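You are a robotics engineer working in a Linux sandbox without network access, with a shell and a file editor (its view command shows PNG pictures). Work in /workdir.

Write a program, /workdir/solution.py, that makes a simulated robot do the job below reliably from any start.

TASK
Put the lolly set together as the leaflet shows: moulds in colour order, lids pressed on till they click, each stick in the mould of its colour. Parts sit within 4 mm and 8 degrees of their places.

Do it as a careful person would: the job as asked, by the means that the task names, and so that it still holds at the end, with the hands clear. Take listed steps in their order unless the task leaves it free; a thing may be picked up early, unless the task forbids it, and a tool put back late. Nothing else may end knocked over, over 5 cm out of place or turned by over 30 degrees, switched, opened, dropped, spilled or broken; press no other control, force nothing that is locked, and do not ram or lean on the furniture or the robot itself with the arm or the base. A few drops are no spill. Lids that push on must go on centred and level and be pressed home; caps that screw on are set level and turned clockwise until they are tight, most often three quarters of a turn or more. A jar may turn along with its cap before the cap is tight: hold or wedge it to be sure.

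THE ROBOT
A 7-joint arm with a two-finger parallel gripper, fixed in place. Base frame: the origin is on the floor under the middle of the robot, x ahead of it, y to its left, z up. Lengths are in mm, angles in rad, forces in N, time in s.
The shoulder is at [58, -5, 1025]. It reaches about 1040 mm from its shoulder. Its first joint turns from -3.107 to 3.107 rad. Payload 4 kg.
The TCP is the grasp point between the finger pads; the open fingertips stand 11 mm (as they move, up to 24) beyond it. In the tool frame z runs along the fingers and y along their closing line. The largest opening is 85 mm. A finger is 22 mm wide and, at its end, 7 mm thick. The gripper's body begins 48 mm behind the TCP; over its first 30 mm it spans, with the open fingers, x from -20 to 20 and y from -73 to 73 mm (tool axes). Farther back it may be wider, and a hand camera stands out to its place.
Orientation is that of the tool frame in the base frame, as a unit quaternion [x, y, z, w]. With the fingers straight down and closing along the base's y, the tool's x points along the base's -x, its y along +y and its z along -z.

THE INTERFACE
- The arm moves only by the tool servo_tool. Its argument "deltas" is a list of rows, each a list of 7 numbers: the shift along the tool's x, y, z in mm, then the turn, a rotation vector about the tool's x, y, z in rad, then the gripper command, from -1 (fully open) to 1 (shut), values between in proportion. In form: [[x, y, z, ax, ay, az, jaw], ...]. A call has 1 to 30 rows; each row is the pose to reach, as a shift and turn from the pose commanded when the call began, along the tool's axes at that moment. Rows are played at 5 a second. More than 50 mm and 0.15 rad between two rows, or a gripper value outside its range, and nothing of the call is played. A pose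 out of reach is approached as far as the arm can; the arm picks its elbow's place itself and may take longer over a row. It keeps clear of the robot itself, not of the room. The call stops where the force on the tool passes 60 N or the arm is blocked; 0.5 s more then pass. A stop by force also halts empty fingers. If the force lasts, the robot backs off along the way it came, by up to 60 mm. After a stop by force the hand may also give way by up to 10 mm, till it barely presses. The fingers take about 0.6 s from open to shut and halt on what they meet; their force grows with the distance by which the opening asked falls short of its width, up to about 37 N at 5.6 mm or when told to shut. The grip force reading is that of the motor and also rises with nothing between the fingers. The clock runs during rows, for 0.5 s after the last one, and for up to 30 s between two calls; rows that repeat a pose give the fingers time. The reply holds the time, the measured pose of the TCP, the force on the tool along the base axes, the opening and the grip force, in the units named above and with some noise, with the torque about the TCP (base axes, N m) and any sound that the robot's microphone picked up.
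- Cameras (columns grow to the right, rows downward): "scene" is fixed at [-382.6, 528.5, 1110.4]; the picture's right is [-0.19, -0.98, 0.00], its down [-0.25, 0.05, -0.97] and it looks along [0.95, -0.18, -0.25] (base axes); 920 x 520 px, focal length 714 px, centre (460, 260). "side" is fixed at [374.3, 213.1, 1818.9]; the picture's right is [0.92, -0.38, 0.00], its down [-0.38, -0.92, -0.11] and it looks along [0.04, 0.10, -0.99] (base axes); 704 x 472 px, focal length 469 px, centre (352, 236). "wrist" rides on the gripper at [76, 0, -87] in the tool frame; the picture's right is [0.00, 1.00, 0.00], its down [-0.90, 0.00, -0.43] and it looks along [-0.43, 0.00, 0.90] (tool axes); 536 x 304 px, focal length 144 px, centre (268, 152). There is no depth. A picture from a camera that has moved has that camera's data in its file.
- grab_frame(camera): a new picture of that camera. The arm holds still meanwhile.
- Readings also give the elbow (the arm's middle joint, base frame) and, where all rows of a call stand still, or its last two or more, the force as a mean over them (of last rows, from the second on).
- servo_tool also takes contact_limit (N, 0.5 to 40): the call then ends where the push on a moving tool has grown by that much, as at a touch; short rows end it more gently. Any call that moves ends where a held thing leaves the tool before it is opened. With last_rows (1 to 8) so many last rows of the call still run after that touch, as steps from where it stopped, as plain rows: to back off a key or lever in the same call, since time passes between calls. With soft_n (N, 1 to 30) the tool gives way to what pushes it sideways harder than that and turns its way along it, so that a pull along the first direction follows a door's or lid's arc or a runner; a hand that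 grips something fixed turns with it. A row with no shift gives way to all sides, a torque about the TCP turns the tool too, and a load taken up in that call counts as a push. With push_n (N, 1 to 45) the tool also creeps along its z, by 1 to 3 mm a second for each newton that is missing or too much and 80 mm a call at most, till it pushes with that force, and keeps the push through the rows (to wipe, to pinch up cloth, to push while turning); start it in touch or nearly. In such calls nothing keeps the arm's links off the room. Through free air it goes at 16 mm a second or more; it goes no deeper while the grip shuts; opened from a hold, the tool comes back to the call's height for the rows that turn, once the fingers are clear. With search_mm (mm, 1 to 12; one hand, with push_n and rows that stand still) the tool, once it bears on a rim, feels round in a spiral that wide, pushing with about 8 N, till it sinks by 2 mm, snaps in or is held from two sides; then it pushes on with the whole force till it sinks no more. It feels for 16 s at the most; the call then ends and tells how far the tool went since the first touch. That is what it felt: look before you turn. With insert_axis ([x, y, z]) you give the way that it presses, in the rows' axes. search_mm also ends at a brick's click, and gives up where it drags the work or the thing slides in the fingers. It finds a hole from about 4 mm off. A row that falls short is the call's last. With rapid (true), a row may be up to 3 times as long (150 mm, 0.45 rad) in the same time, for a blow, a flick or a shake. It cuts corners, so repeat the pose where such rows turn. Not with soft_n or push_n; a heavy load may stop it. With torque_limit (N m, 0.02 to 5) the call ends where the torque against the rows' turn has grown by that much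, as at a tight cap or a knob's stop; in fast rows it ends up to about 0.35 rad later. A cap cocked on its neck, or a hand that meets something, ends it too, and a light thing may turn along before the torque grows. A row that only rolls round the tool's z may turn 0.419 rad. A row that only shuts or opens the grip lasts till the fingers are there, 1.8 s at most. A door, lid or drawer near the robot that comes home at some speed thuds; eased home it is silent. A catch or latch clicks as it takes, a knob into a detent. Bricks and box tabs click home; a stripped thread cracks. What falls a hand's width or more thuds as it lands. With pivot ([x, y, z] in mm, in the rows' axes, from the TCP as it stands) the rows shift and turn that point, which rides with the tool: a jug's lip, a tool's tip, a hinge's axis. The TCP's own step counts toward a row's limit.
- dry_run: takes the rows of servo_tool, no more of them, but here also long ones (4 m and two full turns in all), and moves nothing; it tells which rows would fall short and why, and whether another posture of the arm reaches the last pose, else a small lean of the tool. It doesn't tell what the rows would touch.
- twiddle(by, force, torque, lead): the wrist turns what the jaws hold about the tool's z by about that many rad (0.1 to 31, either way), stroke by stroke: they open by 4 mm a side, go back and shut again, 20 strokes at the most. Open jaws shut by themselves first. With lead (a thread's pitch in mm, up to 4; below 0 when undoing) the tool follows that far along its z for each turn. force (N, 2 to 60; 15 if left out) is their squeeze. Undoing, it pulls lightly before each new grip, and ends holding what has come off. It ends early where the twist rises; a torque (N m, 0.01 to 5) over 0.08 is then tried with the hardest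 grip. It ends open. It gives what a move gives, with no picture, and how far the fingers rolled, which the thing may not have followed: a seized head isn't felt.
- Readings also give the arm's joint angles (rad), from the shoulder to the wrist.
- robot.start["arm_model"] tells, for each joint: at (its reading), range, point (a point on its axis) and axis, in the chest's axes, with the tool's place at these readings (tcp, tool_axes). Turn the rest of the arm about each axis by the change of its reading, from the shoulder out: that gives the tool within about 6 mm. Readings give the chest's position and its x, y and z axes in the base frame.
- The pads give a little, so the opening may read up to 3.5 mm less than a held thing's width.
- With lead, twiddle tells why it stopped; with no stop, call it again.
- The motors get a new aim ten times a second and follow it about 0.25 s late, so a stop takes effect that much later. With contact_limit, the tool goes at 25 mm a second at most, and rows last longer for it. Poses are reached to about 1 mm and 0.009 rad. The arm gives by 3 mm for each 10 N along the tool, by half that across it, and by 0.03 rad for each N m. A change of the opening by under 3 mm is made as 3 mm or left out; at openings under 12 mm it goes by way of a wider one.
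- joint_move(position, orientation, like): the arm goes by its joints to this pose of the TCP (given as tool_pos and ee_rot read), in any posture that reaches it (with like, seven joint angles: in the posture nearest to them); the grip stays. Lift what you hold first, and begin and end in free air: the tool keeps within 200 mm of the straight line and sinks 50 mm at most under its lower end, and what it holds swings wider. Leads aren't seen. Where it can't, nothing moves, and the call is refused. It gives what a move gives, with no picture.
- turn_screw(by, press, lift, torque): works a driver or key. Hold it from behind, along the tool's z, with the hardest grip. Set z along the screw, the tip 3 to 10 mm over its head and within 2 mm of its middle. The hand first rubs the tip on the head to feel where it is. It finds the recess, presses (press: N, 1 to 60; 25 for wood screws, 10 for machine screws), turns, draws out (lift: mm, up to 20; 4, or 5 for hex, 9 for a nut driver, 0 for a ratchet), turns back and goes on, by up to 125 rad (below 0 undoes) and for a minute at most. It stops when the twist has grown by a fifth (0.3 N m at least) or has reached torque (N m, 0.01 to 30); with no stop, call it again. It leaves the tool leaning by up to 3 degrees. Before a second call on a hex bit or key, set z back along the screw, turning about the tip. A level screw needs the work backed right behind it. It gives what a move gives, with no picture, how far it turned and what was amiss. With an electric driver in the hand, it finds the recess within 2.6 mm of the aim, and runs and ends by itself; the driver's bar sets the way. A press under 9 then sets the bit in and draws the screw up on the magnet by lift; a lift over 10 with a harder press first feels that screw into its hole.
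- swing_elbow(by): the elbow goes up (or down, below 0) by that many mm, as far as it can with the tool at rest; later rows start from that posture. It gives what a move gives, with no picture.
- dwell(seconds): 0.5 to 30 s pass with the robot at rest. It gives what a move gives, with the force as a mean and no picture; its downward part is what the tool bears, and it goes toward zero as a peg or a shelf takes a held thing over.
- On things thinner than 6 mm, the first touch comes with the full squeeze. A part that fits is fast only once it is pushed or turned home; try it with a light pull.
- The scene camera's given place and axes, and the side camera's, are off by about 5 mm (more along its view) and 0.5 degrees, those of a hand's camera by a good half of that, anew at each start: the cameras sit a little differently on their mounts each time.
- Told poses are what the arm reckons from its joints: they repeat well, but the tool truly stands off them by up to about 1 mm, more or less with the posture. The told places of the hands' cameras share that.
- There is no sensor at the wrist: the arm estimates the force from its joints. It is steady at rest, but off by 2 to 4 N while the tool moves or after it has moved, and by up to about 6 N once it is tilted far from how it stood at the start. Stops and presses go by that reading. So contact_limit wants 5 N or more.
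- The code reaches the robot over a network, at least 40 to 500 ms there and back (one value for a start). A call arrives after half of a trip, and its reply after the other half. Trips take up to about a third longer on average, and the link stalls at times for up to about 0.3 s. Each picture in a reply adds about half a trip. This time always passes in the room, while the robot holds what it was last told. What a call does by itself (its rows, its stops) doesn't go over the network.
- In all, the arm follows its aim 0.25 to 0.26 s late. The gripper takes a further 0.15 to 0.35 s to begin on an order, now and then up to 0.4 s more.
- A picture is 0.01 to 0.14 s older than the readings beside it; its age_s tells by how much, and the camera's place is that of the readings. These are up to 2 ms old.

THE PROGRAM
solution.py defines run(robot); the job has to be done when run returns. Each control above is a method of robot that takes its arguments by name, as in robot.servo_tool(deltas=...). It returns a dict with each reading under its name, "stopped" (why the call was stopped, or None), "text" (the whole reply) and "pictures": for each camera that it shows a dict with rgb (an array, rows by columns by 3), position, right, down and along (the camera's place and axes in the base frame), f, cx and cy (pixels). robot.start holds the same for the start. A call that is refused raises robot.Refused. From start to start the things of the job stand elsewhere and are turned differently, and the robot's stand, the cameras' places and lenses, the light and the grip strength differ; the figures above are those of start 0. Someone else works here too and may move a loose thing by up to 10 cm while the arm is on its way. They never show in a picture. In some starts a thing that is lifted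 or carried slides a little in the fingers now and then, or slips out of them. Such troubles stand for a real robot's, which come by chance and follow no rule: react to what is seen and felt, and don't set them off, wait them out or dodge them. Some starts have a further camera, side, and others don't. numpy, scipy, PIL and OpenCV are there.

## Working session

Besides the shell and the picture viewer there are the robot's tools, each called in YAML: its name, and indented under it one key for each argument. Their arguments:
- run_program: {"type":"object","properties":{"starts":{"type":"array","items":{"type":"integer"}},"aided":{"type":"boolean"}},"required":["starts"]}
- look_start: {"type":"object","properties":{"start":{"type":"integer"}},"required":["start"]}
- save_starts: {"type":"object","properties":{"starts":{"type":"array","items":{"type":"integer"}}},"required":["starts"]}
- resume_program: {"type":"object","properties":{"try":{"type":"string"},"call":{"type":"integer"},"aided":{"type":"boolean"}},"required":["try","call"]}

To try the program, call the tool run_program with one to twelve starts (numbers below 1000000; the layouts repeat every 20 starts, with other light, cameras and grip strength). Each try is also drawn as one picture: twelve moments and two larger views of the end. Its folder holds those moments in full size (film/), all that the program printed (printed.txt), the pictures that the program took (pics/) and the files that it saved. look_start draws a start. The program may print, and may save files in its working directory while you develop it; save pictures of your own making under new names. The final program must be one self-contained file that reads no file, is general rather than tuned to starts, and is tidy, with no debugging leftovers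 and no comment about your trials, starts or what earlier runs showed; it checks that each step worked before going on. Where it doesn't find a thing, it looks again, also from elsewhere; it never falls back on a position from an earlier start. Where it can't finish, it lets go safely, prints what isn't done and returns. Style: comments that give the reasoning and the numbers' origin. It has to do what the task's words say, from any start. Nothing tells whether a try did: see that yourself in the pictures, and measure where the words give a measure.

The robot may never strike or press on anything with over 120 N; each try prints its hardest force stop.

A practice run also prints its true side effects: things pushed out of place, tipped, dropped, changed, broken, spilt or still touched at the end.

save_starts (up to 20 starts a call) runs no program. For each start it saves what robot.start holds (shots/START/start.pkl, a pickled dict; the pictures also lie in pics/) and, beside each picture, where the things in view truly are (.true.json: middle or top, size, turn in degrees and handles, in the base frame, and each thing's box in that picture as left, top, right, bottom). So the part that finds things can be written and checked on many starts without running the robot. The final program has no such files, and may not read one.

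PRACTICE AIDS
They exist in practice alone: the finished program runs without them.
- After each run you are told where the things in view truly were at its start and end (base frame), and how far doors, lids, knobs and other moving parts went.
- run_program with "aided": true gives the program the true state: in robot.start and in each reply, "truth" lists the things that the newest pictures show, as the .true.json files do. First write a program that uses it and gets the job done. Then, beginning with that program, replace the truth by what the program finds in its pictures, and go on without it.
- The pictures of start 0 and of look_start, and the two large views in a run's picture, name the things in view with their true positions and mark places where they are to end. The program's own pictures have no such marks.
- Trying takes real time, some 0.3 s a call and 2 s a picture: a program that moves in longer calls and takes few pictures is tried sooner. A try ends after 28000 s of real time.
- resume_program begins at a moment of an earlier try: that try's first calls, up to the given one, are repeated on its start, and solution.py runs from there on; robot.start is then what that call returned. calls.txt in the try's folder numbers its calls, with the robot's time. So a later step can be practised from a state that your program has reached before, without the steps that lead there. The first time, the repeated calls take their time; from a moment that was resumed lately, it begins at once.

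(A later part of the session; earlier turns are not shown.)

View /workdir/v/a.jpg

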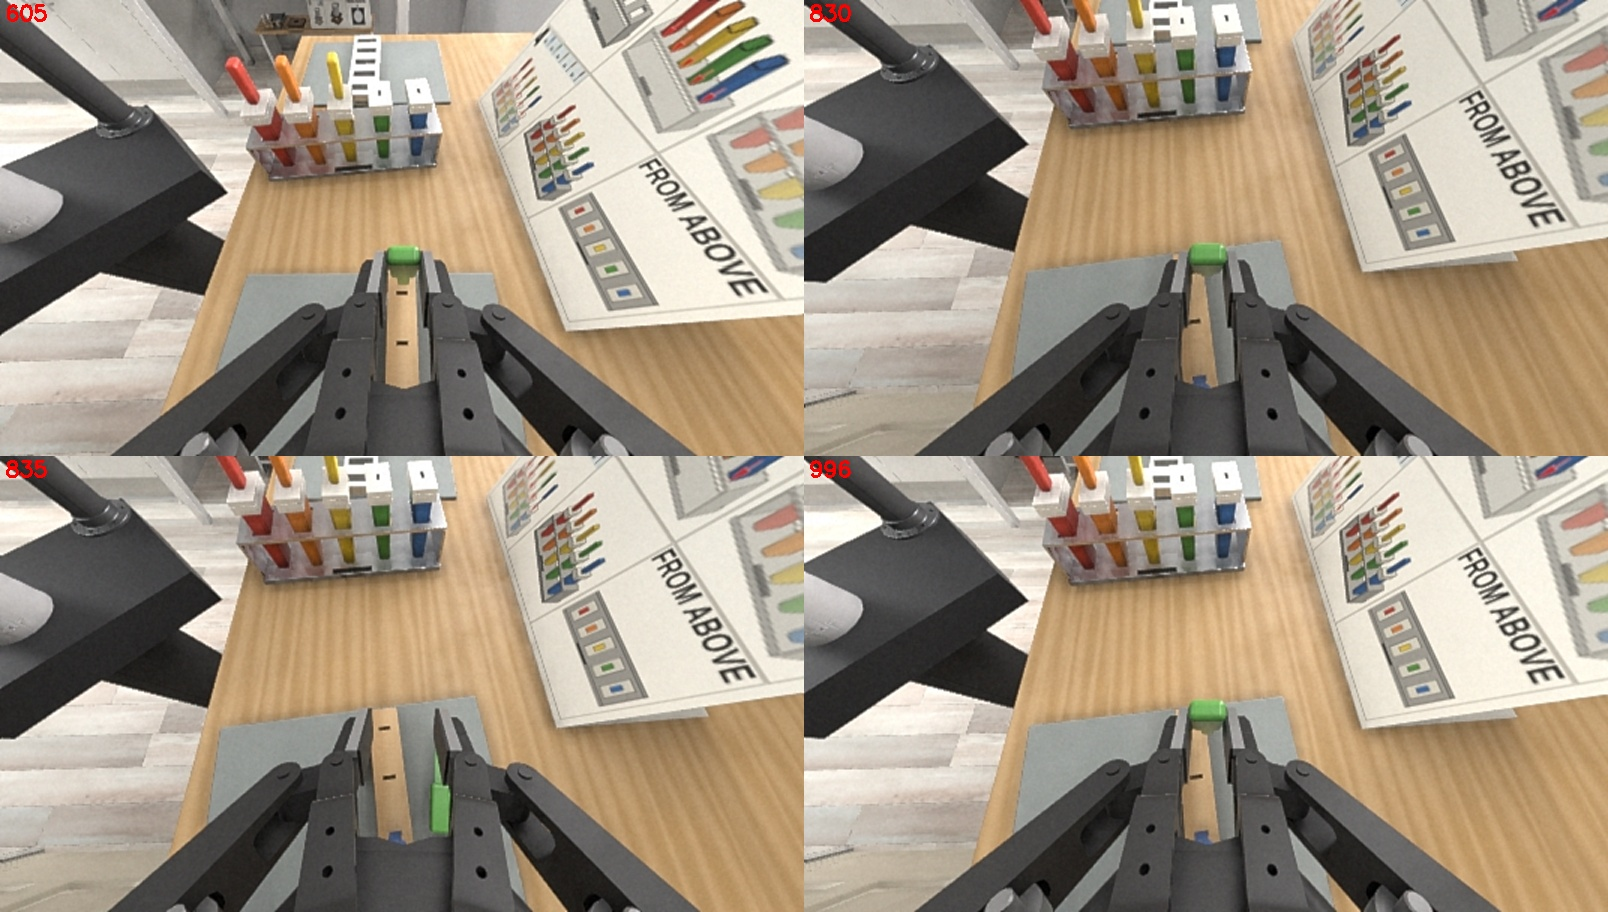

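```bash
cd /workdir; ls; wc -l src/*.py; cat src/g_plan.py
```

```text
cal.pkl
cl.py
crop.py
crp.py
dev.py
dev_tail.py
drop2.txt
drop3.txt
drop4.txt
dumps
ed.py
ex1.py
ex2.py
ex3.py
ex4.py
ex5.py
ex6.py
ex7.py
ex8.py
final.py
g_plan_rake.bak
head.txt
lg.py
lib0.py
mk_final.py
mk_stress.py
o1.txt
or.pkl
pic.py
pics
plan.txt
replay.py
res.py
runs
scenes
scenes2
sheet.py
shots
side.pkl
sol014.py
solution.py
src
src_018
src_027
src_028
st.txt
start0
stress_tail.py
summ.py
t1.py
t2.py
t3.py
t_ab.py
t_all.py
t_at.py
t_cal.py
t_cal2.py
t_cal3.py
t_cal4.py
t_click.py
t_col.py
t_crop.py
t_ct.py
t_d.py
t_dim.py
t_dim2.py
t_dim3.py
t_dim4.py
t_drop.py
t_dump.py
t_edge.py
t_find.py
t_fl.py
t_hm.py
t_ih.py
t_j.py
t_lid.py
t_mast.py
t_moved.py
t_or.py
t_ortho.py
t_p2.py
t_p3.py
t_plan.py
t_q.py
t_q2.py
t_res.py
t_rim.py
t_rm.py
t_s2.py
t_s3.py
t_s4.py
t_side.py
t_sl.py
t_starts.py
t_state.py
t_stops.py
t_survey.py
t_tab.py
t_tab2.py
t_ud.py
t_x.py
v
    91 src/a_geom.py
   156 src/b_shapes.py
   201 src/c_vision.py
   228 src/d_arm.py
   310 src/e_find.py
   471 src/f_scene.py
   473 src/g_plan.py
   454 src/h_job.py
  2384 total


# ----------------------------------------------------------------------------
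# Choosing grips, places and ways
# ----------------------------------------------------------------------------

# How each kind of part is handled.
#   seat      height of its middle over the rack's middle, once it is home
#   entry     how far above that it first meets the hole, mould or slot
#   lean      the most that the hand may lean there; lids need a straight push
#   axes      the closing lines, best first: 0 its thin way, 1 its wide way, 2 top to bottom
#   points    (height on its axis, reach of the fingertips beyond that) of the grips
#   rests     turns about its x and y in which it lies or stands by itself
Kind = namedtuple("Kind", "seat entry lean axes points rests")
KINDS = {
    MOULD: Kind(23.0, 55.0, 1.1, (1, 0), [*product((33, 25), (10, 6, 2, -2)), *product((0, -25), (5, 1))],
                [(0, 0), (0, 1.53), (1.53, 0), (0, np.pi)]),
    LID: Kind(67.3, 7.5, 0.5, (1, 0, 2), [(0, depth) for depth in (4.5, 3, 1.5, 0, -1.5)],
              [(0, 0), (0, np.pi / 2), (0, np.pi)]),
    STICK: Kind(66.0, 60.0, 0.95, (0, 1), [(36, 10), *product((40, 28), (3, 0, -3)), *product((16, -12, -32), [3])],
                [(0, np.pi / 2), (np.pi / 2, 0)]),
}
HOVER = 14.0  # a part waits this far above its entry
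CLEAR = 45.0  # this far up the hand is clear of a part, and a part of the 30 mm deep block
OVERHEAD = 140.0  # at this height over the table the fingertips clear all loose parts

# A place to put a part. `index` is the hole of the rack, or None for a rest on the way.
Target = namedtuple("Target", "pose entry index worth")
Move = namedtuple("Move", "score part grip opening target release")
Push = namedtuple("Push", "score part start end stroke")


@lru_cache(maxsize=None)
def section(shape, axis):
    """Points about 2 mm apart on the plane between the pads, and the thickness at each.
    What is under 6 mm thick is left out: the opening would not tell it from an empty hand."""
    rows = []
    for body in shape.solids:
        spans = [np.linspace(low, high, 2 * int((high - low) / 2 + 0.7) + 1)[1::2]
                 for low, high in zip(body.low, body.high)]
        spans[axis] = [0.0]
        points, faces = box(*spans), body.planes[body.planes[:, axis] > 0.1]
        thickness = -2 * ((points @ faces[:, :3].T + faces[:, 3]) / faces[:, axis]).max(1)
        rows.append(np.c_[points, thickness][(body.distance(points) < 0) & (thickness > 6)])
    return np.vstack(rows)[:, :3], np.vstack(rows)[:, 3]


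class Grip:
    """`hold` is the tool's pose in the part's frame; the pads close along the part's `axis`."""

    def __init__(self, shape, axis, hold):
        self.axis, self.hold = axis, hold
        points, thickness = section(shape, axis)
        x, _, z = carry(inverse(hold), points).T
        tip = fingertip(thickness.max())
        under = (abs(x) < 10) & (z < tip) & (z > tip - 38)
        self.width = round(thickness[under].max() if under.any() else thickness.max())
        self.area = 4.0 * (under & (thickness > self.width - 5)).sum()


@lru_cache(maxsize=None)
def grips_of(shape):
    """Each closing line, the camera on either side, the fingers from all round."""
    grips, kind = [], KINDS[shape]
    angles = np.radians([4, 9, 16, 24, 32, 38, 45, 52, 58, 74, 90, 106, 122, 129, 135, 142, 150, 165])
    for axis, side, angle, (height, depth) in product(kind.axes, (1, -1), [0, np.pi, *angles, *-angles], kind.points):
        closing = np.eye(3)[axis]
        fingers = carry(turn(*closing * angle), -UP if axis < 2 else (1, 0, 0))
        hold = pose(np.array([np.cross(side * closing, fingers), side * closing, fingers]).T, height * UP)
        grips.append(Grip(shape, axis, hold @ shift(0, 0, depth - fingertip(section(shape, axis)[1].max()))))
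    return [grip for grip in grips if grip.area >= 70]


def backed_off(tool, distance):
    """Out the way the open hand comes in: square to its closing line first, then straight up."""
    way = UP - tool[2, 1] * tool[:3, 1]
    return raised(shift(*way / norm(way) * min(distance, 20)) @ tool, max(distance - 20, 0))


def touching(tool, point):
    """The tool shifted so that the lowest part of the shut fingertips is at the point."""
    tips = carry(tool, corners_of(hand_solids(0)[:4]))
    low = tips[:, 2].min()
    return shift(*point - np.r_[tips[tips[:, 2] < low + 1, :2].mean(0), low]) @ tool


def leaning_hands(pos, headings):
    leans = [(lean * np.cos(toward), lean * np.sin(toward), 0)
             for lean, toward in product((0.15, 0.3, 0.42, 0.52, 0.62), np.arange(36) * np.pi / 18)]
    return [hand_pose(pos, heading, lean) for heading, lean in product(headings, [(0, 0, 0)] + leans)]


def gap_to(cloud, tool, solids, most):
    """The least distance from bodies on the tool to the points, or `most` if it is more."""
    local = carry(inverse(tool), cloud)
    low, high = np.min([s.low for s in solids], 0), np.max([s.high for s in solids], 0)
    local = local[((local > low - most) & (local < high + most)).all(1)]
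    for solid in solids:
        near = local[((local > solid.low - most) & (local < solid.high + most)).all(1)]
        if len(near):
            most = min(most, solid.distance(near).min())
    return most


class Planner:
    def __init__(self, scene):
        self.scene, self.kin = scene, scene.kin
        self.failed = []  # (part, tool pose) of grips and approaches that went wrong
        self.aside = []  # parts that are thought away, to see whether moving them would help

    @contextmanager
    def trying(self, part, tool):
        """Notes that pose of the tool as failed if there is Trouble."""
        try:
            yield
        except Trouble:
            self.failed.append((part, tool))
            raise

    def cloud(self, *skip):
        """Points on everything that the hand could hit; mats count as floor."""
        return np.vstack([carry(thing.pose, thing.shape.skin)
                          for thing in self.scene.things(*skip, *self.aside) if thing.shape is not MAT])

    def off_floor(self, tool, hand):
        """The fingertips may come within 2 mm of it; the hand's body is known less well."""
        return all(self.scene.floor_gap(carry(tool, corners_of(solids))).min() > least
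                   for solids, least in ((hand[:4], 2), (hand[4:], 12)))

    def room(self, tool, grip, cloud):
        """(clearance, opening) for the hand to come or go at this pose. The cloud includes
        the part itself, so that a wide opening wins wherever the neighbours allow it."""
        cloud = cloud[norm(cloud - tool[:3, 3], axis=1) < 380]
        shut = hand_solids(grip.width)
        if not self.off_floor(tool, shut):
            return -1, None
        # A hand that leans far brings its body down, whose shape is known only roughly.
        margin = 40 * max(np.arccos(-tool[2, 2].clip(-1, 1)) - 0.6, 0)
        best, limit = (-1, None), gap_to(cloud, tool, shut[4:], 8.0 + margin) - margin
        for spare in (18, 12, 8):
            gap, hand = limit, hand_solids(grip.width + spare)
            if min(gap, spare / 2) <= max(best[0], 2.5):
                break
            for distance in (0, 18, CLEAR):
                gap = gap_to(cloud, backed_off(tool, distance), hand, gap) if gap > 2.5 else gap
            if gap > max(best[0], 2.5) and self.off_floor(tool, hand):
                best = gap, grip.width + spare
        return best

    def comfort(self, part, tools, rise, most_lean):
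        """A score for each tool pose that needs no look at the neighbours; -inf if the
        arm can't go there and straight up from there."""
        lean = np.arccos(np.clip(-tools[:, 2, 2], -1, 1))
        able = self.kin.reaches(tools) & self.kin.reaches(raised(tools, rise))
        able &= (lean < most_lean) & (abs(tools[:, 2, 1]) < 0.6)
        slack, twist, _, roll = self.kin.posture(raised(tools, rise))
        score = -lean / most_lean - 0.05 * abs(roll) - 0.2 * twist - 0.02 * np.maximum(35 - slack, 0)
        # What has gone wrong once is avoided, and what has gone wrong twice is given up.
        failures = sum((abs(tools - tool) < [0.25, 0.25, 0.25, 25]).all((1, 2))
                       for other, tool in self.failed if other is part)
        return np.where(able & (failures < 2), score - 1.5 * failures, -np.inf)

    def best(self, places, targets, grip=None):
        """The best Move of one of the (part, pose) pairs to one of the targets, or None.
        With a grip, the part is in the hand already. It is the same either way round."""
        if not targets:
            return None
        targets = targets + [target._replace(pose=target.pose @ HALF_TURN) for target in targets]
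        shape, held = places[0][0].shape, grip is not None
        kind, grips = KINDS[shape], [grip] if held else grips_of(shape)
        holds = np.array([g.hold for g in grips])
        firmness = np.array([1.5 * min(g.area / 280, 1) + 0.4 * (g.axis == kind.axes[0]) for g in grips])
        picks = np.array([np.zeros(1) if held else self.comfort(part, place @ holds, CLEAR, 1.45)
                          for part, place in places])
        puts = np.array([self.comfort(places[0][0], target.pose @ holds, max(target.entry + HOVER, CLEAR),
                                      1.5 if target.index is None else kind.lean) + target.worth for target in targets])
        scores = picks[:, None] + puts + firmness

        # However far a held part has slid up into the hand, that end of it is not in the way.
        skin = shape.skin[carry(inverse(grip.hold), shape.skin)[:, 2] > -5] if held else shape.skin

        @lru_cache(maxsize=None)
        def surroundings(p, t):
            part, place = places[p]
            return np.vstack([self.cloud(part), carry(place if t is None else targets[t].pose, skin)])

        @lru_cache(maxsize=None)
        def room(p, t, g):
            place = places[p][1] if t is None else targets[t].pose
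            return self.room(place @ holds[g], grips[g], surroundings(p, t))

        # Clearances are dear, and add 4 at the most: stop when that can't help the rest.
        best = None
        for flat in np.argsort(-scores, axis=None):
            p, t, g = np.unravel_index(flat, scores.shape)
            if scores[p, t, g] + 4 <= (best.score + 0.05 if best else -np.inf):
                break
            gap_in, opening = (8, None) if held else room(p, None, g)
            gap_out, release = room(p, t, g) if gap_in > 0 else (-1, None)
            score = scores[p, t, g] + 0.3 * gap_in + 0.2 * gap_out
            if gap_out > 0 and (best is None or score > best.score):
                best = Move(score, places[p][0], grips[g], opening, targets[t], release)
        return best

    def vacant(self, part, place):
        return all(other.distance(place[:3, 3]) > 12 for other in self.scene.things(part) if other.shape is part.shape)

    def goals(self, part, index, worth=0.0):
        """A list with the part's place at that hole, or an empty one if another is there."""
        place = self.scene.seat(part.shape, index)
        return [Target(place, KINDS[part.shape].entry, index, worth)] if self.vacant(part, place) else []

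    def parking(self, stick):
        """A stick can wait upright in any finished lid but its own, which is the leaflet's
        last step. Best is one away from the open moulds, whose own stick is not parked too."""
        scene, targets = self.scene, []
        for index, owner in enumerate(scene.sticks):
            if owner is not stick and scene.seated(LID, index):
                crowded = any(not scene.seated(LID, k) for k in (index - 1, index + 1) if 0 <= k < 5)
                parked = owner.pose is not None and scene.over_rack(owner.pose[:3, 3])
                targets += self.goals(stick, index, -0.5 * crowded - 1.0 * parked)
        return targets

    def open_spots(self, part, ways):
        """Targets on the table for each (turn, lift, worth): at a few open spots which are
        level under all of the part. Far ones are for a hand that leans outward."""
        scene = self.scene
        spots = np.array([self.kin.around(scene.bearing + side, radius, scene.table + 4)
                          for side in np.arange(-1.0, 1.0, 0.025) for radius in range(400, 830, 12)])
        free, level = -scene.off_table(spots), np.inf
        for thing in scene.things(part):
            outside = (abs(carry(inverse(thing.pose), spots)[:, :2]) - thing.shape.hull.high[:2]).max(1)
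            if thing.shape is MAT:
                level = np.minimum(level, abs(outside))
            else:
                free = np.minimum(free, outside if thing.shape in (RACK, HOLDER) else thing.distance(spots))
        radii = norm(spots[:, :2] - self.kin.shoulder[:2], axis=1)
        targets = []
        for way, lift, value in ways:
            corners = carry(way, part.shape.corners)
            foot = norm(corners[:, :2], axis=1).max()
            merit = np.where(np.minimum(free - 10, level - 3) > foot, np.minimum(free, 110), -np.inf)
            for radius in (560, 740, 560, 740):
                if np.isfinite(merit.max()):
                    spot = spots[np.argmax(merit - 0.2 * abs(radii - radius))]
                    merit[norm(spots - spot, axis=1) < 100] = -np.inf
                    height = scene.table + 8 * (self.scene.floor_gap(spot) < 0) - corners[:, 2].min() + lift
                    yaws = self.kin.bearing(spot) + np.arange(6 if abs(way[2, 2]) > 0.99 else 12) * np.pi / 6
                    targets += [Target(flat_pose(*spot[:2], height, yaw) @ way, 8.0, None, value) for yaw in yaws]
        return targets

    def tips(self, part, grip):
        """For a held part that can't be brought into any of its rests: it is let go as
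        flat and as low as the hand can get it, and tips over the last bit by itself."""
        ways = [turn(*np.eye(3)[grip.axis] * angle) for angle in np.arange(13) * np.pi / 12]
        return self.open_spots(part, [(way, lift, (carry(way, part.shape.corners)[:, 2].min() - 2 * lift) / 8)
                                      for way, lift in product(ways, (0, 4, 10))])

    def rests(self, part):
        """Places to put a part down and take it anew; for a stick also the block's empty slots."""
        scene = self.scene
        ways = [turn(*tilt, 0) for tilt in KINDS[part.shape].rests]
        if part.shape is not STICK:  # these gain nothing by being turned farther from upright
            ways = [way for way in ways if way[2, 2] > part.pose[2, 2] - 0.5]
        targets = self.open_spots(part, [(way, 0, 0) for way in ways])
        if part.shape is STICK:
            targets += [Target(slot, 30.0, None, 0.0) for slot in scene.slots
                        if all(other.distance(slot[:3, 3]) > 15 for other in scene.things() if other.shape in KINDS)]
        return targets

    def can_take(self, part, place):
        return self.best([(part, place)], [Target(place, 0.0, None, 0.0)])

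    def short_of(self, part, rests):
        """Where the hand can't lean far enough, a lid may be let go 15 degrees short of its
        rest, and tips the last bit by itself: even on edge it stands up to 25 degrees."""
        targets = []
        for rest, angle in product(rests, (0.26, -0.26) if part.shape is LID else ()):
            tipped = rest.pose @ turn(0, angle, 0)
            lift = carry(rest.pose, LID.corners)[:, 2].min() - carry(tipped, LID.corners)[:, 2].min()
            targets.append(rest._replace(pose=raised(tipped, lift), worth=rest.worth - 1.5))
        return targets

    def detour(self, part, goals, grip=None):
        """The first Move of a chain of rests that ends at one of the goals: a part that lies
        the wrong way is turned and stood up step by step. No move scores over 5.9, so at
        6.4 a move a longer chain wins only if the shorter one is strained. Even that is
        weighed only before the first rest, so that the part can't go round in circles."""
        if not grip and not self.can_take(part, part.pose):
            return None
        rests = left = self.rests(part)
        under_way = grip or any(norm((rest.pose - part.pose)[:2, 3]) < 15 for rest in rests)
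        moves = []
        while goals and len(moves) < (1 if under_way else 2) and not any(move.score > 1.6 for move in moves):
            onward = [self.best([(part, rest.pose)], goals) for rest in left]
            leading = [rest._replace(worth=move.score - 6.4) for rest, move in zip(left, onward) if move]
            left = [rest for rest, move in zip(left, onward) if not move]
            if not leading:
                break
            leading.sort(key=lambda rest: -rest.worth)
            short = self.short_of(part, leading[:30])
            moves += filter(None, [self.best([(part, part.pose)], leading + short, grip)])
            goals = leading[:30] + short
        return max(moves, key=first, default=None) or (grip and self.best([(part, None)], rests, grip))

    def clearing(self, part, urgent):
        """For a part that is hemmed in, as behind the row of sticks: a Move that takes its
        nearest neighbour away, if that makes for a clearly better grip. Unless it is
        urgent, only sticks are moved, and only to where they can stay upright."""
        def apart(thing):
            return norm((thing.pose - part.pose)[:2, 3])

        near = sorted((other for other in self.scene.things(part) if other.shape in KINDS and other.hole is None
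                       and apart(other) < 140 and (urgent or other.shape is STICK)), key=apart)
        now = self.can_take(part, part.pose)
        self.aside = near
        freed = self.can_take(part, part.pose)
        self.aside = []
        if not freed or (now and freed.score < now.score + (0.5 if urgent else 1.6)):
            return None
        for other in near:
            for targets in (self.parking(other) if other.shape is STICK else [], self.rests(other) if urgent else []):
                move = self.best([(other, other.pose)], [target for target in targets if apart(target) > 140])
                if move:
                    return move
        return None

    def righting(self, lid):
        """The Move that stands a leaning mould upright by its lid or, where the stick in it
        is in the way of that, the Move that puts the stick aside."""
        def upright():
            return self.best([(lid, lid.pose)], [Target(self.scene.seat(LID, lid.hole), 0.0, lid.hole, 0.0)])

        move = upright()
        for stick in self.scene.things() if not move else ():
            if stick.shape is STICK and norm((stick.pose - lid.pose)[:3, 3]) < 8:
                self.aside = [stick]
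                helps = upright()
                self.aside = []
                move = helps and self.best([(stick, stick.pose)], self.rests(stick))
        return move

    def presser(self, lid):
        """The best tool pose with the shut fingertips on the middle of a lid, or None."""
        top = carry(lid.pose, LID.hull.high * UP)
        tools = np.array([touching(tool, top) for tool in leaning_hands(top, np.arange(8) * np.pi / 4)])
        scores, cloud = self.comfort(lid, tools, 25, 0.5), self.cloud(lid)
        return next((tools[k] for k in np.argsort(-scores)
                     if np.isfinite(scores[k]) and gap_to(cloud, tools[k], hand_solids(0), 6.0) > 5), None)

    def pushing(self, part):
        """For a flat part that no grip reaches, as beside the rack: the best Push that
        brings it within reach, or None. It is pushed from the side, since any weight on
        it would take the loose mat along."""
        scene, others = self.scene, [thing for thing in self.scene.things(part) if thing.shape is not MAT]

        def footing(place):
            return np.array([scene.floor_gap(carry(place, part.shape.skin)).min(), scene.floor_gap(place[:3, 3])])

        pushes = []
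        for face in (side * axis for axis in part.pose[:3, :3].T if abs(axis[2]) < 0.5 for side in (1, -1)):
            face = face * [1, 1, 0] / norm(face[:2])
            hands = self.pushers(part, face)
            for veer in (0, 0.22, -0.22):  # a flat finger keeps the face square up to this angle
                left, good = hands, 0
                for length in range(15, 240, 15):
                    stroke = carry(turn(0, 0, veer), face) * length
                    place = shift(*stroke) @ part.pose
                    left = [(score, start, end) for score, start, end in left
                            if self.finger_room(part, shift(*stroke) @ end) > 3]
                    if (not left or good > 2 or abs(footing(place) - footing(part.pose)).max() > 2.5
                            or scene.off_table(place[:3, 3]) > -35
                            or min(other.distance(carry(place, part.shape.skin)).min() for other in others) < 3):
                        break
                    # It may turn a little on the way, so it should end well inside a good stretch.
                    move = self.can_take(part, place)
                    good = good + 1 if move else 0
                    if move:
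                        score, start, end = left[0]
                        score += move.score + 0.5 * good - length / 100 - 2 * abs(veer)
                        pushes.append(Push(score, part, start, shift(*stroke) @ end, stroke))
        return max(pushes, key=first, default=None)

    def finger_room(self, part, tool):
        """How far the shut hand is from all but the part, up to 12 mm; -1 if it can't be there."""
        if not np.isfinite(self.comfort(part, tool[None], 20, 1.0)[0]) or not self.off_floor(tool, hand_solids(0)):
            return -1
        return min(gap_to(self.cloud(part), raised(tool, up), hand_solids(0), 12.0) for up in (0, 25))

    def pushers(self, part, face):
        """The best few (score, start, touch) of the shut hand, its fingertips 3 mm over
        the floor: where it comes down behind the part, and where it meets the part."""
        hand, own = hand_solids(0), carry(part.pose, part.shape.skin)
        middle = carry(part.pose, part.shape.solids[0].middle)
        behind = middle + face * (((own - middle) @ face).min() - 4)
        around = np.r_[behind[:2], self.scene.table + 4] + box(both(20), both(20), [0])
        behind[2] = self.scene.table + 3 + 8 * (self.scene.floor_gap(around).min() < 0)
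        headings = np.arctan2(face[1], face[0]) + np.add.outer(np.arange(4) * np.pi / 2, (0, 0.15, -0.15)).ravel()
        tools = np.array([touching(tool, behind) for tool in leaning_hands(behind, headings)])
        askew = abs(tools[:, :3, :2].transpose(0, 2, 1) @ face).min(1)  # a flat side should meet the part
        scores = self.comfort(part, tools, 20, 1.0) - 2 * askew
        found = []
        for k, aside in product(np.argsort(-scores), (0, 5, -5)):
            if not np.isfinite(scores[k]) or len(found) >= 40:
                break
            start = shift(*np.cross(UP, face) * aside) @ tools[k]
            if self.finger_room(part, start) > 3:
                for _ in range(20):
                    if gap_to(own, start, hand, 5.0) > 4:
                        break
                    start = shift(*-1.5 * face) @ start
                gap = self.finger_room(part, start)
                if gap > 3:
                    found.append((scores[k] + gap / 3 - abs(aside) / 10, start, shift(*5 * face) @ start))
        return sorted(found, key=first, reverse=True)[:8]

    def way_out(self, part, tool, solids):
        """The corners of a gripped part's way up. One that does not stand in a hole may have
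        to be drawn aside first, as from under the rack's top plate, or along its own length."""
        height = CLEAR + 25 * self.scene.over_rack(part.pose[:3, 3])  # there it is up to 60 mm deep
        ways = [[backed_off(tool, 20), backed_off(tool, height)]]
        if part.shape is LID or tilt_of(part.pose) > 0.1:
            draws = [(length * np.cos(toward), length * np.sin(toward), 4)
                     for length, toward in product((10, 22, 40), np.arange(12) * np.pi / 6)]
            ways += [[raised(tool, 4), shift(*draw) @ tool, shift(*draw[:2], height) @ tool] for draw in draws]
            if tilt_of(part.pose) < 0.6:
                ways.append([shift(*part.pose[:3, 2] * height) @ tool])
        cloud = self.cloud(part)

        def cost(way):
            steps = [step for a, b in zip([tool] + way, way) for step in between(a, b, 5)]
            if not all(self.kin.reaches(corner) for corner in way) and way is not ways[0]:
                return np.inf
            grazing = sum((4 - gap_to(cloud, step, solids, 4.0)) ** 2 for step in steps)
            return grazing + len(steps) + 8 * (way is not ways[0])

        return ways[0] if cost(ways[0]) < 25 else min(ways, key=cost)

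    def headroom(self, tool, hand, load, cloud, need):
        """The least height at which hand and load keep that far off everything. Under the
        load it is twice as much, since that may slide down in the fingers."""
        corners = corners_of(hand + load)
        for height in np.arange(tool[2, 3], self.scene.table + 400, 6 if load else 12):
            here = self.kin.within_reach(at_height(tool, height))
            if (self.scene.floor_gap(carry(here, corners)).min() >= need
                    and gap_to(cloud, here, hand + load, 16.0) >= need
                    and (not load or gap_to(cloud, raised(here, -need), load, 16.0) >= need)):
                return height
        raise Trouble("there is no free way")

    def route(self, arm, end, load):
        """Rows to `end` that keep the hand and its load 15 mm off everything; only close to
        the two ends may it be less. The empty hand stays above the height of a mould, in
        case one has been put in its way. A load goes low and away from the table's edge,
        so that it stays on the table if it should slip."""
        scene, start, cloud = self.scene, arm.aim, self.cloud()
        hand = hand_solids(round(arm.width))
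        inward = np.array([np.cos(scene.bearing), np.sin(scene.bearing), 0])
        ways = []
        for bulge in (0, 50, 100) if load and norm((end - start)[:2, 3]) > 100 else (0,):
            stations, heights = arm.across(start, end, bulge * inward, 22.0 if load else 30.0), []
            for tool in stations[1:-1]:
                aside = min(norm((tool - p)[:2, 3]) + 100 * norm((tool - p)[:3, :3], 2) for p in (start, end))
                least = min(start[2, 3], end[2, 3]) - 15 if load else scene.table + OVERHEAD
                heights.append(self.headroom(at_height(tool, least), hand, load, cloud, min(15, 0.5 * aside - 1)))
            # Each stretch is as high as both its ends need, and short dips are not worth it.
            heights = ndimage.maximum_filter1d([start[2, 3], *heights, end[2, 3]], 3)
            poses = arm.path(stations, ndimage.grey_closing(heights, 5))
            places = np.array([tool[:3, 3] for tool in poses])
            # What falls may bounce about half as far as it fell.
            risk = np.exp(scene.off_table(places) / (0.5 * abs(places[:, 2] - scene.table) + 5)) + 0.01
            ways.append((risk.sum(), poses))
        return min(ways, key=first)[1]
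```

```bash
cd /workdir; cat src/h_job.py
```

```text
# ----------------------------------------------------------------------------
# The job
# ----------------------------------------------------------------------------

# Where to try next when a part meets the rim of its place (mm; across and along the rack's holes).
DITHER = ((0, 0), (0, 0), (0.7, 0), (-0.7, 0), (0, 0.8), (0, -0.8), (1.3, 0), (-1.3, 0), (0, 0))


def sits(found, place):
    """The task allows 4 mm and 8 degrees; the pictures take up some of that."""
    turned = norm(rotvec(inverse(facing(place, found)) @ found))
    return norm((found - place)[:3, 3]) < 3.5 and turned < 0.12 and tilt_of(found) < 0.09


def any_of(steps):
    return next(filter(None, steps), None)


class Job:
    def __init__(self, robot):
        self.robot, self.arm = robot, Arm(robot)
        self.scene = Scene(robot, self.arm)
        self.planner = Planner(self.scene)
        self.grip, self.wish = None, None  # how the part in the hand is held, and where it is meant to go
        self.refusals = 0  # how many places would not take it
        self.above = {}  # by hole: a picture of the mould, taken while the hand was still empty
        self.surveys = 0
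        self.searches = {shape: 0 for shape in KINDS}  # looks round for a part that could not be had
        self.rightings = [0] * 5  # by hole: how often its mould has been stood upright again
        self.fresh = False  # nothing has been touched since the last look round

    def travel(self, tool):
        if self.arm.flipped():
            self.withdraw()
        self.arm.raise_elbow()
        self.arm.fly(self.planner.route(self.arm, tool, self.scene.load()))

    def ease_along(self, corners):
        """Slowly at first, where the fingers are still among other things."""
        legs = zip([self.arm.aim] + corners, corners)
        self.arm.fly([step for a, b in legs for step in between(a, b, 20 if b is corners[-1] else 12)])

    def open_to(self, width):
        """Sets the empty fingers up where they have room for it."""
        low = self.scene.table + OVERHEAD - self.arm.aim[2, 3]
        if low > 5:
            self.travel(self.scene.kin.within_reach(raised(self.arm.aim, low)))
        self.arm.set_jaw(width)

    def withdraw(self):
        """Straight up from wherever the hand is, and to the middle, high above everything."""
        arm, scene = self.arm, self.scene
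        middle = scene.kin.stance(scene.kin.around(scene.bearing, 450, scene.table + 280), 0.3)

        def rise(height):
            arm.play(arm.path([arm.aim, scene.kin.within_reach(at_height(arm.aim, height))], [height] * 2))

        arm.play(between(arm.aim, backed_off(arm.aim, 20), 10))
        rise(middle[2, 3])
        if not arm.flipped():
            with suppress(Trouble):
                return arm.fly_high(middle, middle[2, 3])
        # A move by the joints may sink by 50 mm.
        rise(middle[2, 3] + 60)
        arm.unflip(raised(middle, 60))

    def approach(self, part, tool, opening):
        """Goes above that pose of the tool, and finds the part anew from close by."""
        scene = self.scene
        self.open_to(opening)
        with self.planner.trying(part, tool):
            self.travel(backed_off(tool, CLEAR) if opening else raised(tool, 25))
        view, fresh, self.fresh = scene.look(), self.fresh, False
        if not fresh:
            scene.check(view, [part])
        fit = scene.confirm(part, [view], part.pose)
        loose_lid = part.shape is LID and part.hole is None
        if fit:
            part.pose = scene.settled(part, fit.pose)
            turned = right_side_up(part.pose, [view], bodies(scene.things(part))) if loose_lid else part.pose
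            if turned is not part.pose:
                self.planner.failed.append((part, tool))
                part.pose = turned
                raise Trouble("the lid lies the other way up")
        elif scene.gone(part, [view]) or (loose_lid and scene.over_rack(part.pose[:3, 3])):  # no blind grip there
            if fresh:  # it has not been moved since, so it never was there
                self.planner.failed.append((part, tool))
                scene.ghosts.append(part.pose[:3, 3])
            scene.forget(part)
            raise Trouble(f"the {part.name} is not where it was")

    # --- taking a part

    def grasp(self, move):
        """Closes the fingers on the part; returns the pose that the tool was meant to have."""
        arm, part, grip = self.arm, move.part, move.grip
        self.approach(part, part.pose @ grip.hold, move.opening)
        tool = part.pose @ grip.hold
        try:
            arm.line(backed_off(tool, 28), 12)
            arm.feel(backed_off(tool, 20), 5, 7)
            if arm.feel(tool, 5, 7):
                arm.line(raised(arm.at, 1.5))
                if norm((arm.at - tool)[:3, 3]) > 5:
                    raise Trouble(f"the fingers met something above the {part.name}")
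            # Asking for 9 mm less gives the full squeeze, and tells an empty hand by its width.
            arm.set_jaw(grip.width - 9)
            if abs(arm.width - grip.width) > 4:
                arm.set_jaw(move.opening)
                raise Trouble(f"the fingers missed the {part.name}")
        except Trouble:
            self.planner.failed.append((part, tool))
            self.scene.forget(part)
            raise
        return tool

    def pick(self, move):
        arm, scene, part, grip = self.arm, self.scene, move.part, move.grip
        self.above = {move.target.index: self.view_from_above(move)}
        tool = self.grasp(move)
        # Closing has centred the part and squared it to the pads.
        off = (inverse(arm.at) @ tool)[:3, 3] * [1, 0, 1]
        scene.held, self.grip, self.wish, part.hole = part, grip, move.target, None
        scene.in_hand = scene.as_taken = shift(*off) @ inverse(grip.hold)
        scene.swing = 0.04 if tilt_of(part.pose) > 0.01 else 0.02 if part.shape is STICK else 0.008
        self.refusals = 0
        self.ease_along(self.planner.way_out(part, arm.aim, hand_solids(grip.width) + scene.load()))
        scene.fit_in_hand(scene.look())

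    def push(self, plan):
        """Shoves the part along with the side of the shut fingertips."""
        arm, scene, part = self.arm, self.scene, plan.part
        planned = part.pose
        self.approach(part, plan.start, 0)
        start, end = (shift(*(part.pose - planned)[:2, 3], 0) @ tool for tool in (plan.start, plan.end))
        self.planner.failed.append((part, start))  # if it has to be done again, then another way
        arm.line(raised(start, 18), 10)
        if arm.feel(start, 3, 6) and (arm.at - start)[2, 3] > 3:
            raise Trouble(f"the fingertips met something behind the {part.name}")
        arm.feel(end, 5, 7)
        LOG('pushed', part.name, plan.stroke, (arm.at - end)[:3, 3], arm.force)
        part.pose = shift(*(plan.stroke + (arm.at - end)[:3, 3])[:2], 0) @ part.pose
        self.searches[part.shape] = 0
        free = shift(*-3 * plan.stroke / norm(plan.stroke)) @ arm.at
        arm.fly(between(arm.aim, free) + between(free, raised(free, 25), 10))
        fit = scene.fit_near(part, [scene.look()], part.pose, (6, 1, 0.02, 0.3), (8, 6, 4, 3, 2, 1.5))
        LOG('after push', part.name, 1, fit)
        part.pose = scene.settled(part, fit.pose) if fit.support > 0.55 else None
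        if part.pose is None:
            raise Trouble(f"the {part.name} can't be seen where it was pushed")

    # --- putting it in its place

    def open_holes(self, part):
        """The holes at which the part could go home now."""
        below = {MOULD: None, LID: MOULD, STICK: LID}[part.shape]
        return [index for index in (range(5) if part.shape is LID else [part.label])
                if not self.scene.seated(part.shape, index) and (not below or self.scene.seated(below, index))]

    def destination(self):
        """Where the held part can go, the way it really sits in the hand: to the wished
        target if possible, else to another hole, else to a rest, else just on to the table."""
        planner, part, wish = self.planner, self.scene.held, self.wish
        grip = Grip(part.shape, self.grip.axis, inverse(self.scene.in_hand))
        grip.width = self.grip.width
        goals = [goal for index in self.open_holes(part) for goal in planner.goals(part, index)]
        move = None
        if wish:
            # If it sits a little higher between the pads than planned, it has to drop that bit.
            wished = ([wish._replace(pose=raised(wish.pose, drop), worth=-drop) for drop in (0, 2, 4)]
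                      if wish.index is None else planner.goals(part, wish.index))
            move = planner.best([(part, None)], wished, grip) or planner.best([(part, None)], goals, grip)
        if not move and self.refusals < 2:
            move = planner.detour(part, goals, grip)
        move = move or planner.best([(part, None)], planner.tips(part, grip), grip)
        if not move:
            raise Trouble(f"there is no place for the {part.name}")
        return move

    def view_from_above(self, move):
        """For a lid, which has less than 1 mm of play: a picture with the camera straight
        over its mould, or nearly so. There an error in the height does not shift it."""
        scene, target = self.scene, move.target
        if move.part.shape is not LID or target.index is None:
            return []
        hover = raised(target.pose @ move.grip.hold, target.entry + HOVER + 8)
        offset = np.r_[(target.pose - hover @ scene.mount)[:2, 3], 0]
        solids = hand_solids(round(self.arm.width)) + scene.load()
        for angle in (0, 0.6, -0.6, 1.2, -1.2):
            tool = shift(*carry(turn(0, 0, angle), offset)) @ hover
            if scene.kin.reaches(tool) and gap_to(self.planner.cloud(), tool, solids, 15.0) >= 14:
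                self.travel(tool)
                return [scene.look()]
        return []

    def locate(self, target, views):
        """The target as these pictures show it: the rack's hole, the mould's rim or the lid's slot."""
        scene, shape = self.scene, self.scene.held.shape
        if target.index is None:
            return target.pose
        fit = scene.fit_rack(views[-1:], scene.rack.pose, (3, 2, 1.5))
        LOG('rack', '', len(views), fit)
        if fit.seen > 30 and fit.support < 0.3 and not self.fresh:
            raise Trouble("the rack has been moved")
        if fit.seen > 60 and fit.support > 0.3 and (shape is MOULD or norm(fit.x[:2]) > 3):
            scene.move_rack(shift(0, 0, -fit.x[2]) @ fit.pose)
            views = views[-1:]
        place = scene.seat(shape, target.index)
        if shape is not MOULD:
            base = scene.seated(MOULD if shape is LID else LID, target.index)
            fit = scene.fit_near(base, views, base.pose, (1.5, 0.4, 0.015, 0.03), (3, 2, 1.5, 1.2))
            LOG('base', base.name, len(views), fit)
            if fit.support > 0.25:
                base.pose = fit.pose
            elif fit.seen > 20 and not self.fresh:
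                raise Trouble(f"the {base.name} is not where it was")
            top = carry(base.pose, base.shape.hull.high * UP)
            place = flat_pose(*top[:2], place[2, 3], yaw_of(base.pose))
        return facing(place, target.pose)

    def insert(self):
        """Lowers the held part into its place. If it lands on the rim: up, look, try again."""
        arm, scene, part = self.arm, self.scene, self.scene.held
        for tries, dither in enumerate(DITHER):
            for _ in range(3):
                move = self.destination()
                self.wish = target = move.target
                views = self.above.pop(target.index, None) or self.view_from_above(move)
                with self.planner.trying(part, target.pose @ move.grip.hold):
                    self.travel(raised(target.pose @ move.grip.hold, target.entry + HOVER))
                views.append(scene.look())
                if not scene.fit_in_hand(views[-1], doubtful=tries > 3):
                    break
            place = self.locate(target, views)
            if target.index is None and not self.fresh:
                scene.check(views[-1])
            self.fresh = False
            tool = place @ shift(*np.array(dither) * (1 if part.shape is LID else 2), 0) @ inverse(scene.in_hand)
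            arm.line(raised(tool, target.entry + 6), 8)
            arm.feel(raised(tool, -1.5), 2.5 if part.shape is LID else 5, 6)
            left = (arm.at - tool)[2, 3]
            LOG('insert', part.name, dither, round(left, 1), arm.force, np.degrees(np.arccos(-tool[2, 2])).round())
            # A lid has to be on its mould; other parts sink the last bit by their own weight.
            if left < (3.5 if part.shape is LID and target.index is not None else max(15, target.entry / 2)):
                return move, place
            arm.line(raised(tool, target.entry + HOVER), 15)
        self.planner.failed.append((part, tool))
        self.wish, self.refusals = None, self.refusals + 1  # so it is put down and taken anew
        raise Trouble(f"the {part.name} does not go in")

    def press(self, limits):
        """Presses down ever harder till the lid clicks, and takes the load off again."""
        arm, start = self.arm, self.arm.aim
        for limit in limits:
            if "snap" in arm.heard or (start - arm.at)[2, 3] > 9:
                break
            # The arm gives by about 0.8 mm for each newton.
            arm.feel(raised(start, -10 - limit), 2.5 if limit < 40 else 5, limit)
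            LOG('press', limit, arm.force, (start - arm.at)[2, 3].round(1), arm.heard)
            arm.line(raised(start, (arm.at - start)[2, 3] + 0.5))
        return "snap" in arm.heard

    def press_with_fingertips(self, lid):
        """For a lid that is stiffer than the pads can hold, or that has dropped into its place."""
        arm, tool = self.arm, self.planner.presser(lid)
        if tool is None:
            raise Trouble("there is no room to press the lid")
        self.open_to(0)
        self.travel(raised(tool, 12))
        arm.heard = ""
        arm.feel(raised(tool, -4), 2.5, 6)
        lid.clicked = self.press((25, 40, 40))
        arm.line(raised(tool, 25), 12)

    def put(self):
        arm, scene, part = self.arm, self.scene, self.scene.held
        arm.heard = ""
        move, place = self.insert()
        index = move.target.index
        if part.shape is LID and index is not None:
            part.clicked = self.press((14, 24))
        elif arm.force[2] > 3:
            arm.line(raised(arm.at, 0.3))
        arm.set_jaw(move.release)
        scene.held, part.pose = None, place
        self.ease_along([backed_off(arm.aim, distance) for distance in (20, CLEAR)])
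        fit = scene.confirm(part, [scene.look()], place)
        if fit:
            part.pose = scene.settled(part, fit.pose)
        if not part.clicked and not (fit and (index is None or sits(fit.pose, place))):
            raise Trouble(f"the {part.name} does not sit as it should")
        if index in self.open_holes(part):
            self.count_home(part, index)

    def straighten(self, move):
        """A leaning mould is taken by its lid, lifted off the rack's floor and stood upright."""
        arm, scene, lid = self.arm, self.scene, move.part
        self.rightings[lid.hole] += 1
        self.grasp(move)
        seat = facing(move.target.pose, lid.pose)
        tool = seat @ move.grip.hold
        try:
            arm.feel(raised(arm.aim, 3), 3, 8)
            arm.feel(raised(tool, 3), 3, 8)
            arm.feel(raised(tool, -1.5), 2.5, 6)
        finally:
            arm.set_jaw(move.release)
        scene.move_stack(lid, raised(seat, -1.3))
        self.ease_along([backed_off(arm.aim, distance) for distance in (20, CLEAR)])
        fit = scene.confirm(lid, [scene.look()], lid.pose)
        if not fit:
            raise Trouble("the mould that leaned does not stand as it should")
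        scene.move_stack(lid, fit.pose)

    def count_home(self, part, index):
        part.pose[2, 3] = self.scene.seat(part.shape, index)[2, 3]
        if part.shape is LID:
            if not part.clicked:
                self.press_with_fingertips(part)
            part.pose[2, 3] -= 1.3  # the click's travel
        part.hole = index

    # --- the order of work

    def step_for(self, parts):
        """The next Move or Push for these parts of one kind, hole by hole; or None."""
        scene, planner = self.scene, self.planner
        astray = [part for part in parts if scene.over_rack(part.pose[:3, 3])]  # these are in the others' way
        for group, index in product((astray, parts), range(5)):
            ready = [part for part in group if index in self.open_holes(part)]
            goals = planner.goals(ready[0], index) if ready else []
            if goals:
                move = (planner.best([(part, part.pose) for part in ready], goals)
                        or any_of(planner.detour(part, goals) for part in ready))
                if move:
                    # Free and firm grips score above 4.5. Sticks need not make way for one another.
                    cramped = move.score < 4.5 and move.part.shape is not STICK
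                    return (cramped and planner.clearing(move.part, urgent=False)) or move
        return (any_of(planner.best([(part, part.pose)], planner.rests(part)) for part in astray)
                or any_of(planner.clearing(part, urgent=True) for part in parts)
                or any_of(planner.pushing(part) for part in parts
                          if np.ptp(part.corners()[:, 2]) < 32 and not planner.can_take(part, part.pose)))

    def next_step(self):
        """Moulds from red to blue, then lids, then sticks. A later step of the leaflet is
        begun early only if a part can't be had even after three more looks round."""
        scene = self.scene
        # With the pictures' error, 2.8 mm is near the 4 allowed.
        move = any_of(self.planner.righting(lid) for lid in scene.leaning(2.8) if self.rightings[lid.hole] < 3)
        if move:
            return move
        for parts in (scene.moulds, scene.lids, scene.sticks):
            for part in parts:  # a part that has slipped just above its place may be in it
                for index in self.open_holes(part) if part.hole is None and part.pose is not None else ():
                    if sits(part.pose, scene.seat(part.shape, index)):
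                        self.count_home(part, index)
            waiting = [part for part in parts if part.hole is None and self.open_holes(part)]
            step = self.step_for([part for part in waiting if part.pose is not None])
            if step:
                return step
            if waiting and self.searches[waiting[0].shape] < 3:
                self.searches[waiting[0].shape] += 1
                raise Trouble(f"the {waiting[0].name} can't be {'found' if waiting[0].pose is None else 'taken'}")
        return None

    def look_round(self):
        """Gets clear of whatever was touched, and finds everything anew."""
        arm, scene = self.arm, self.scene
        self.above = {}
        if scene.rim is None:
            scene.first_survey()
        else:
            self.feel_load()
            self.withdraw()
            if scene.held:
                scene.fit_in_hand(scene.look())
            else:
                arm.set_jaw(85)
            self.surveys += 1
            scene.survey((0, 0.17, -0.17)[self.surveys % 3])
        self.fresh = True

    def feel_load(self):
        """Fingers that have lost their part shut by 9 mm more."""
        arm, scene = self.arm, self.scene
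        arm.take(self.robot.dwell(seconds=1.0))
        if scene.held and abs(arm.width - self.grip.width) > 5:
            print(f"The {scene.held.name} has slipped out of the fingers.")
            scene.slipped, scene.slip_spot, scene.ghosts = scene.held, arm.at[:3, 3], []
            self.searches[scene.held.shape] = 0
            scene.held.pose, scene.held = None, None

    def work(self):
        """Ends when a fresh look round leaves nothing to do, or the arm keeps running into things."""
        unsure = True
        for _ in range(75):  # fifteen parts, and plenty of room for detours and mishaps
            if self.arm.bumps > 4:
                return
            try:
                if unsure:
                    self.look_round()
                    unsure = False
                step = None if self.scene.held else self.next_step()
                if self.scene.held:
                    self.put()
                elif isinstance(step, Push):
                    self.push(step)
                elif step and step.part.shape is LID and step.part.hole is not None:
                    self.straighten(step)
                elif step:
                    self.pick(step)
                    self.put()
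                elif self.fresh:
                    return
                else:
                    unsure = True
            except Exception as what:  # a Trouble, a refused call, or an odd picture that upset a fit
                print(f"Looking again: {what}.")
                LOG('trouble', what)
                unsure = True

    def let_go(self):
        """Sets down whatever is still held, and takes the hand clear."""
        arm, scene = self.arm, self.scene
        self.feel_load()
        if scene.held:
            self.wish = None
            try:
                self.put()
            except Trouble:
                if scene.held:  # down where it is, till it bears on something
                    arm.feel(raised(arm.aim, scene.table - arm.aim[2, 3]))
                    arm.set_jaw(self.grip.width + 10)
        if scene.table is not None:
            self.withdraw()

    def report(self):
        left = [part.name for part in self.scene.parts() if part.hole is None]
        left += [f"click of the lid on the {COLOURS[lid.hole]} mould"
                 for lid in self.scene.lids if lid.hole is not None and not lid.clicked]
        left += [f"the {COLOURS[lid.hole]} mould leans" for lid in self.scene.leaning(3.5)]
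        print(f"Not done: {', '.join(left)}." if left else "The lolly set is put together.")


def run(robot):
    job = Job(robot)
    job.work()
    try:
        job.let_go()
    except (Trouble, robot.Refused) as what:
        print(f"The hand could not be taken clear: {what}.")
    job.report()
```

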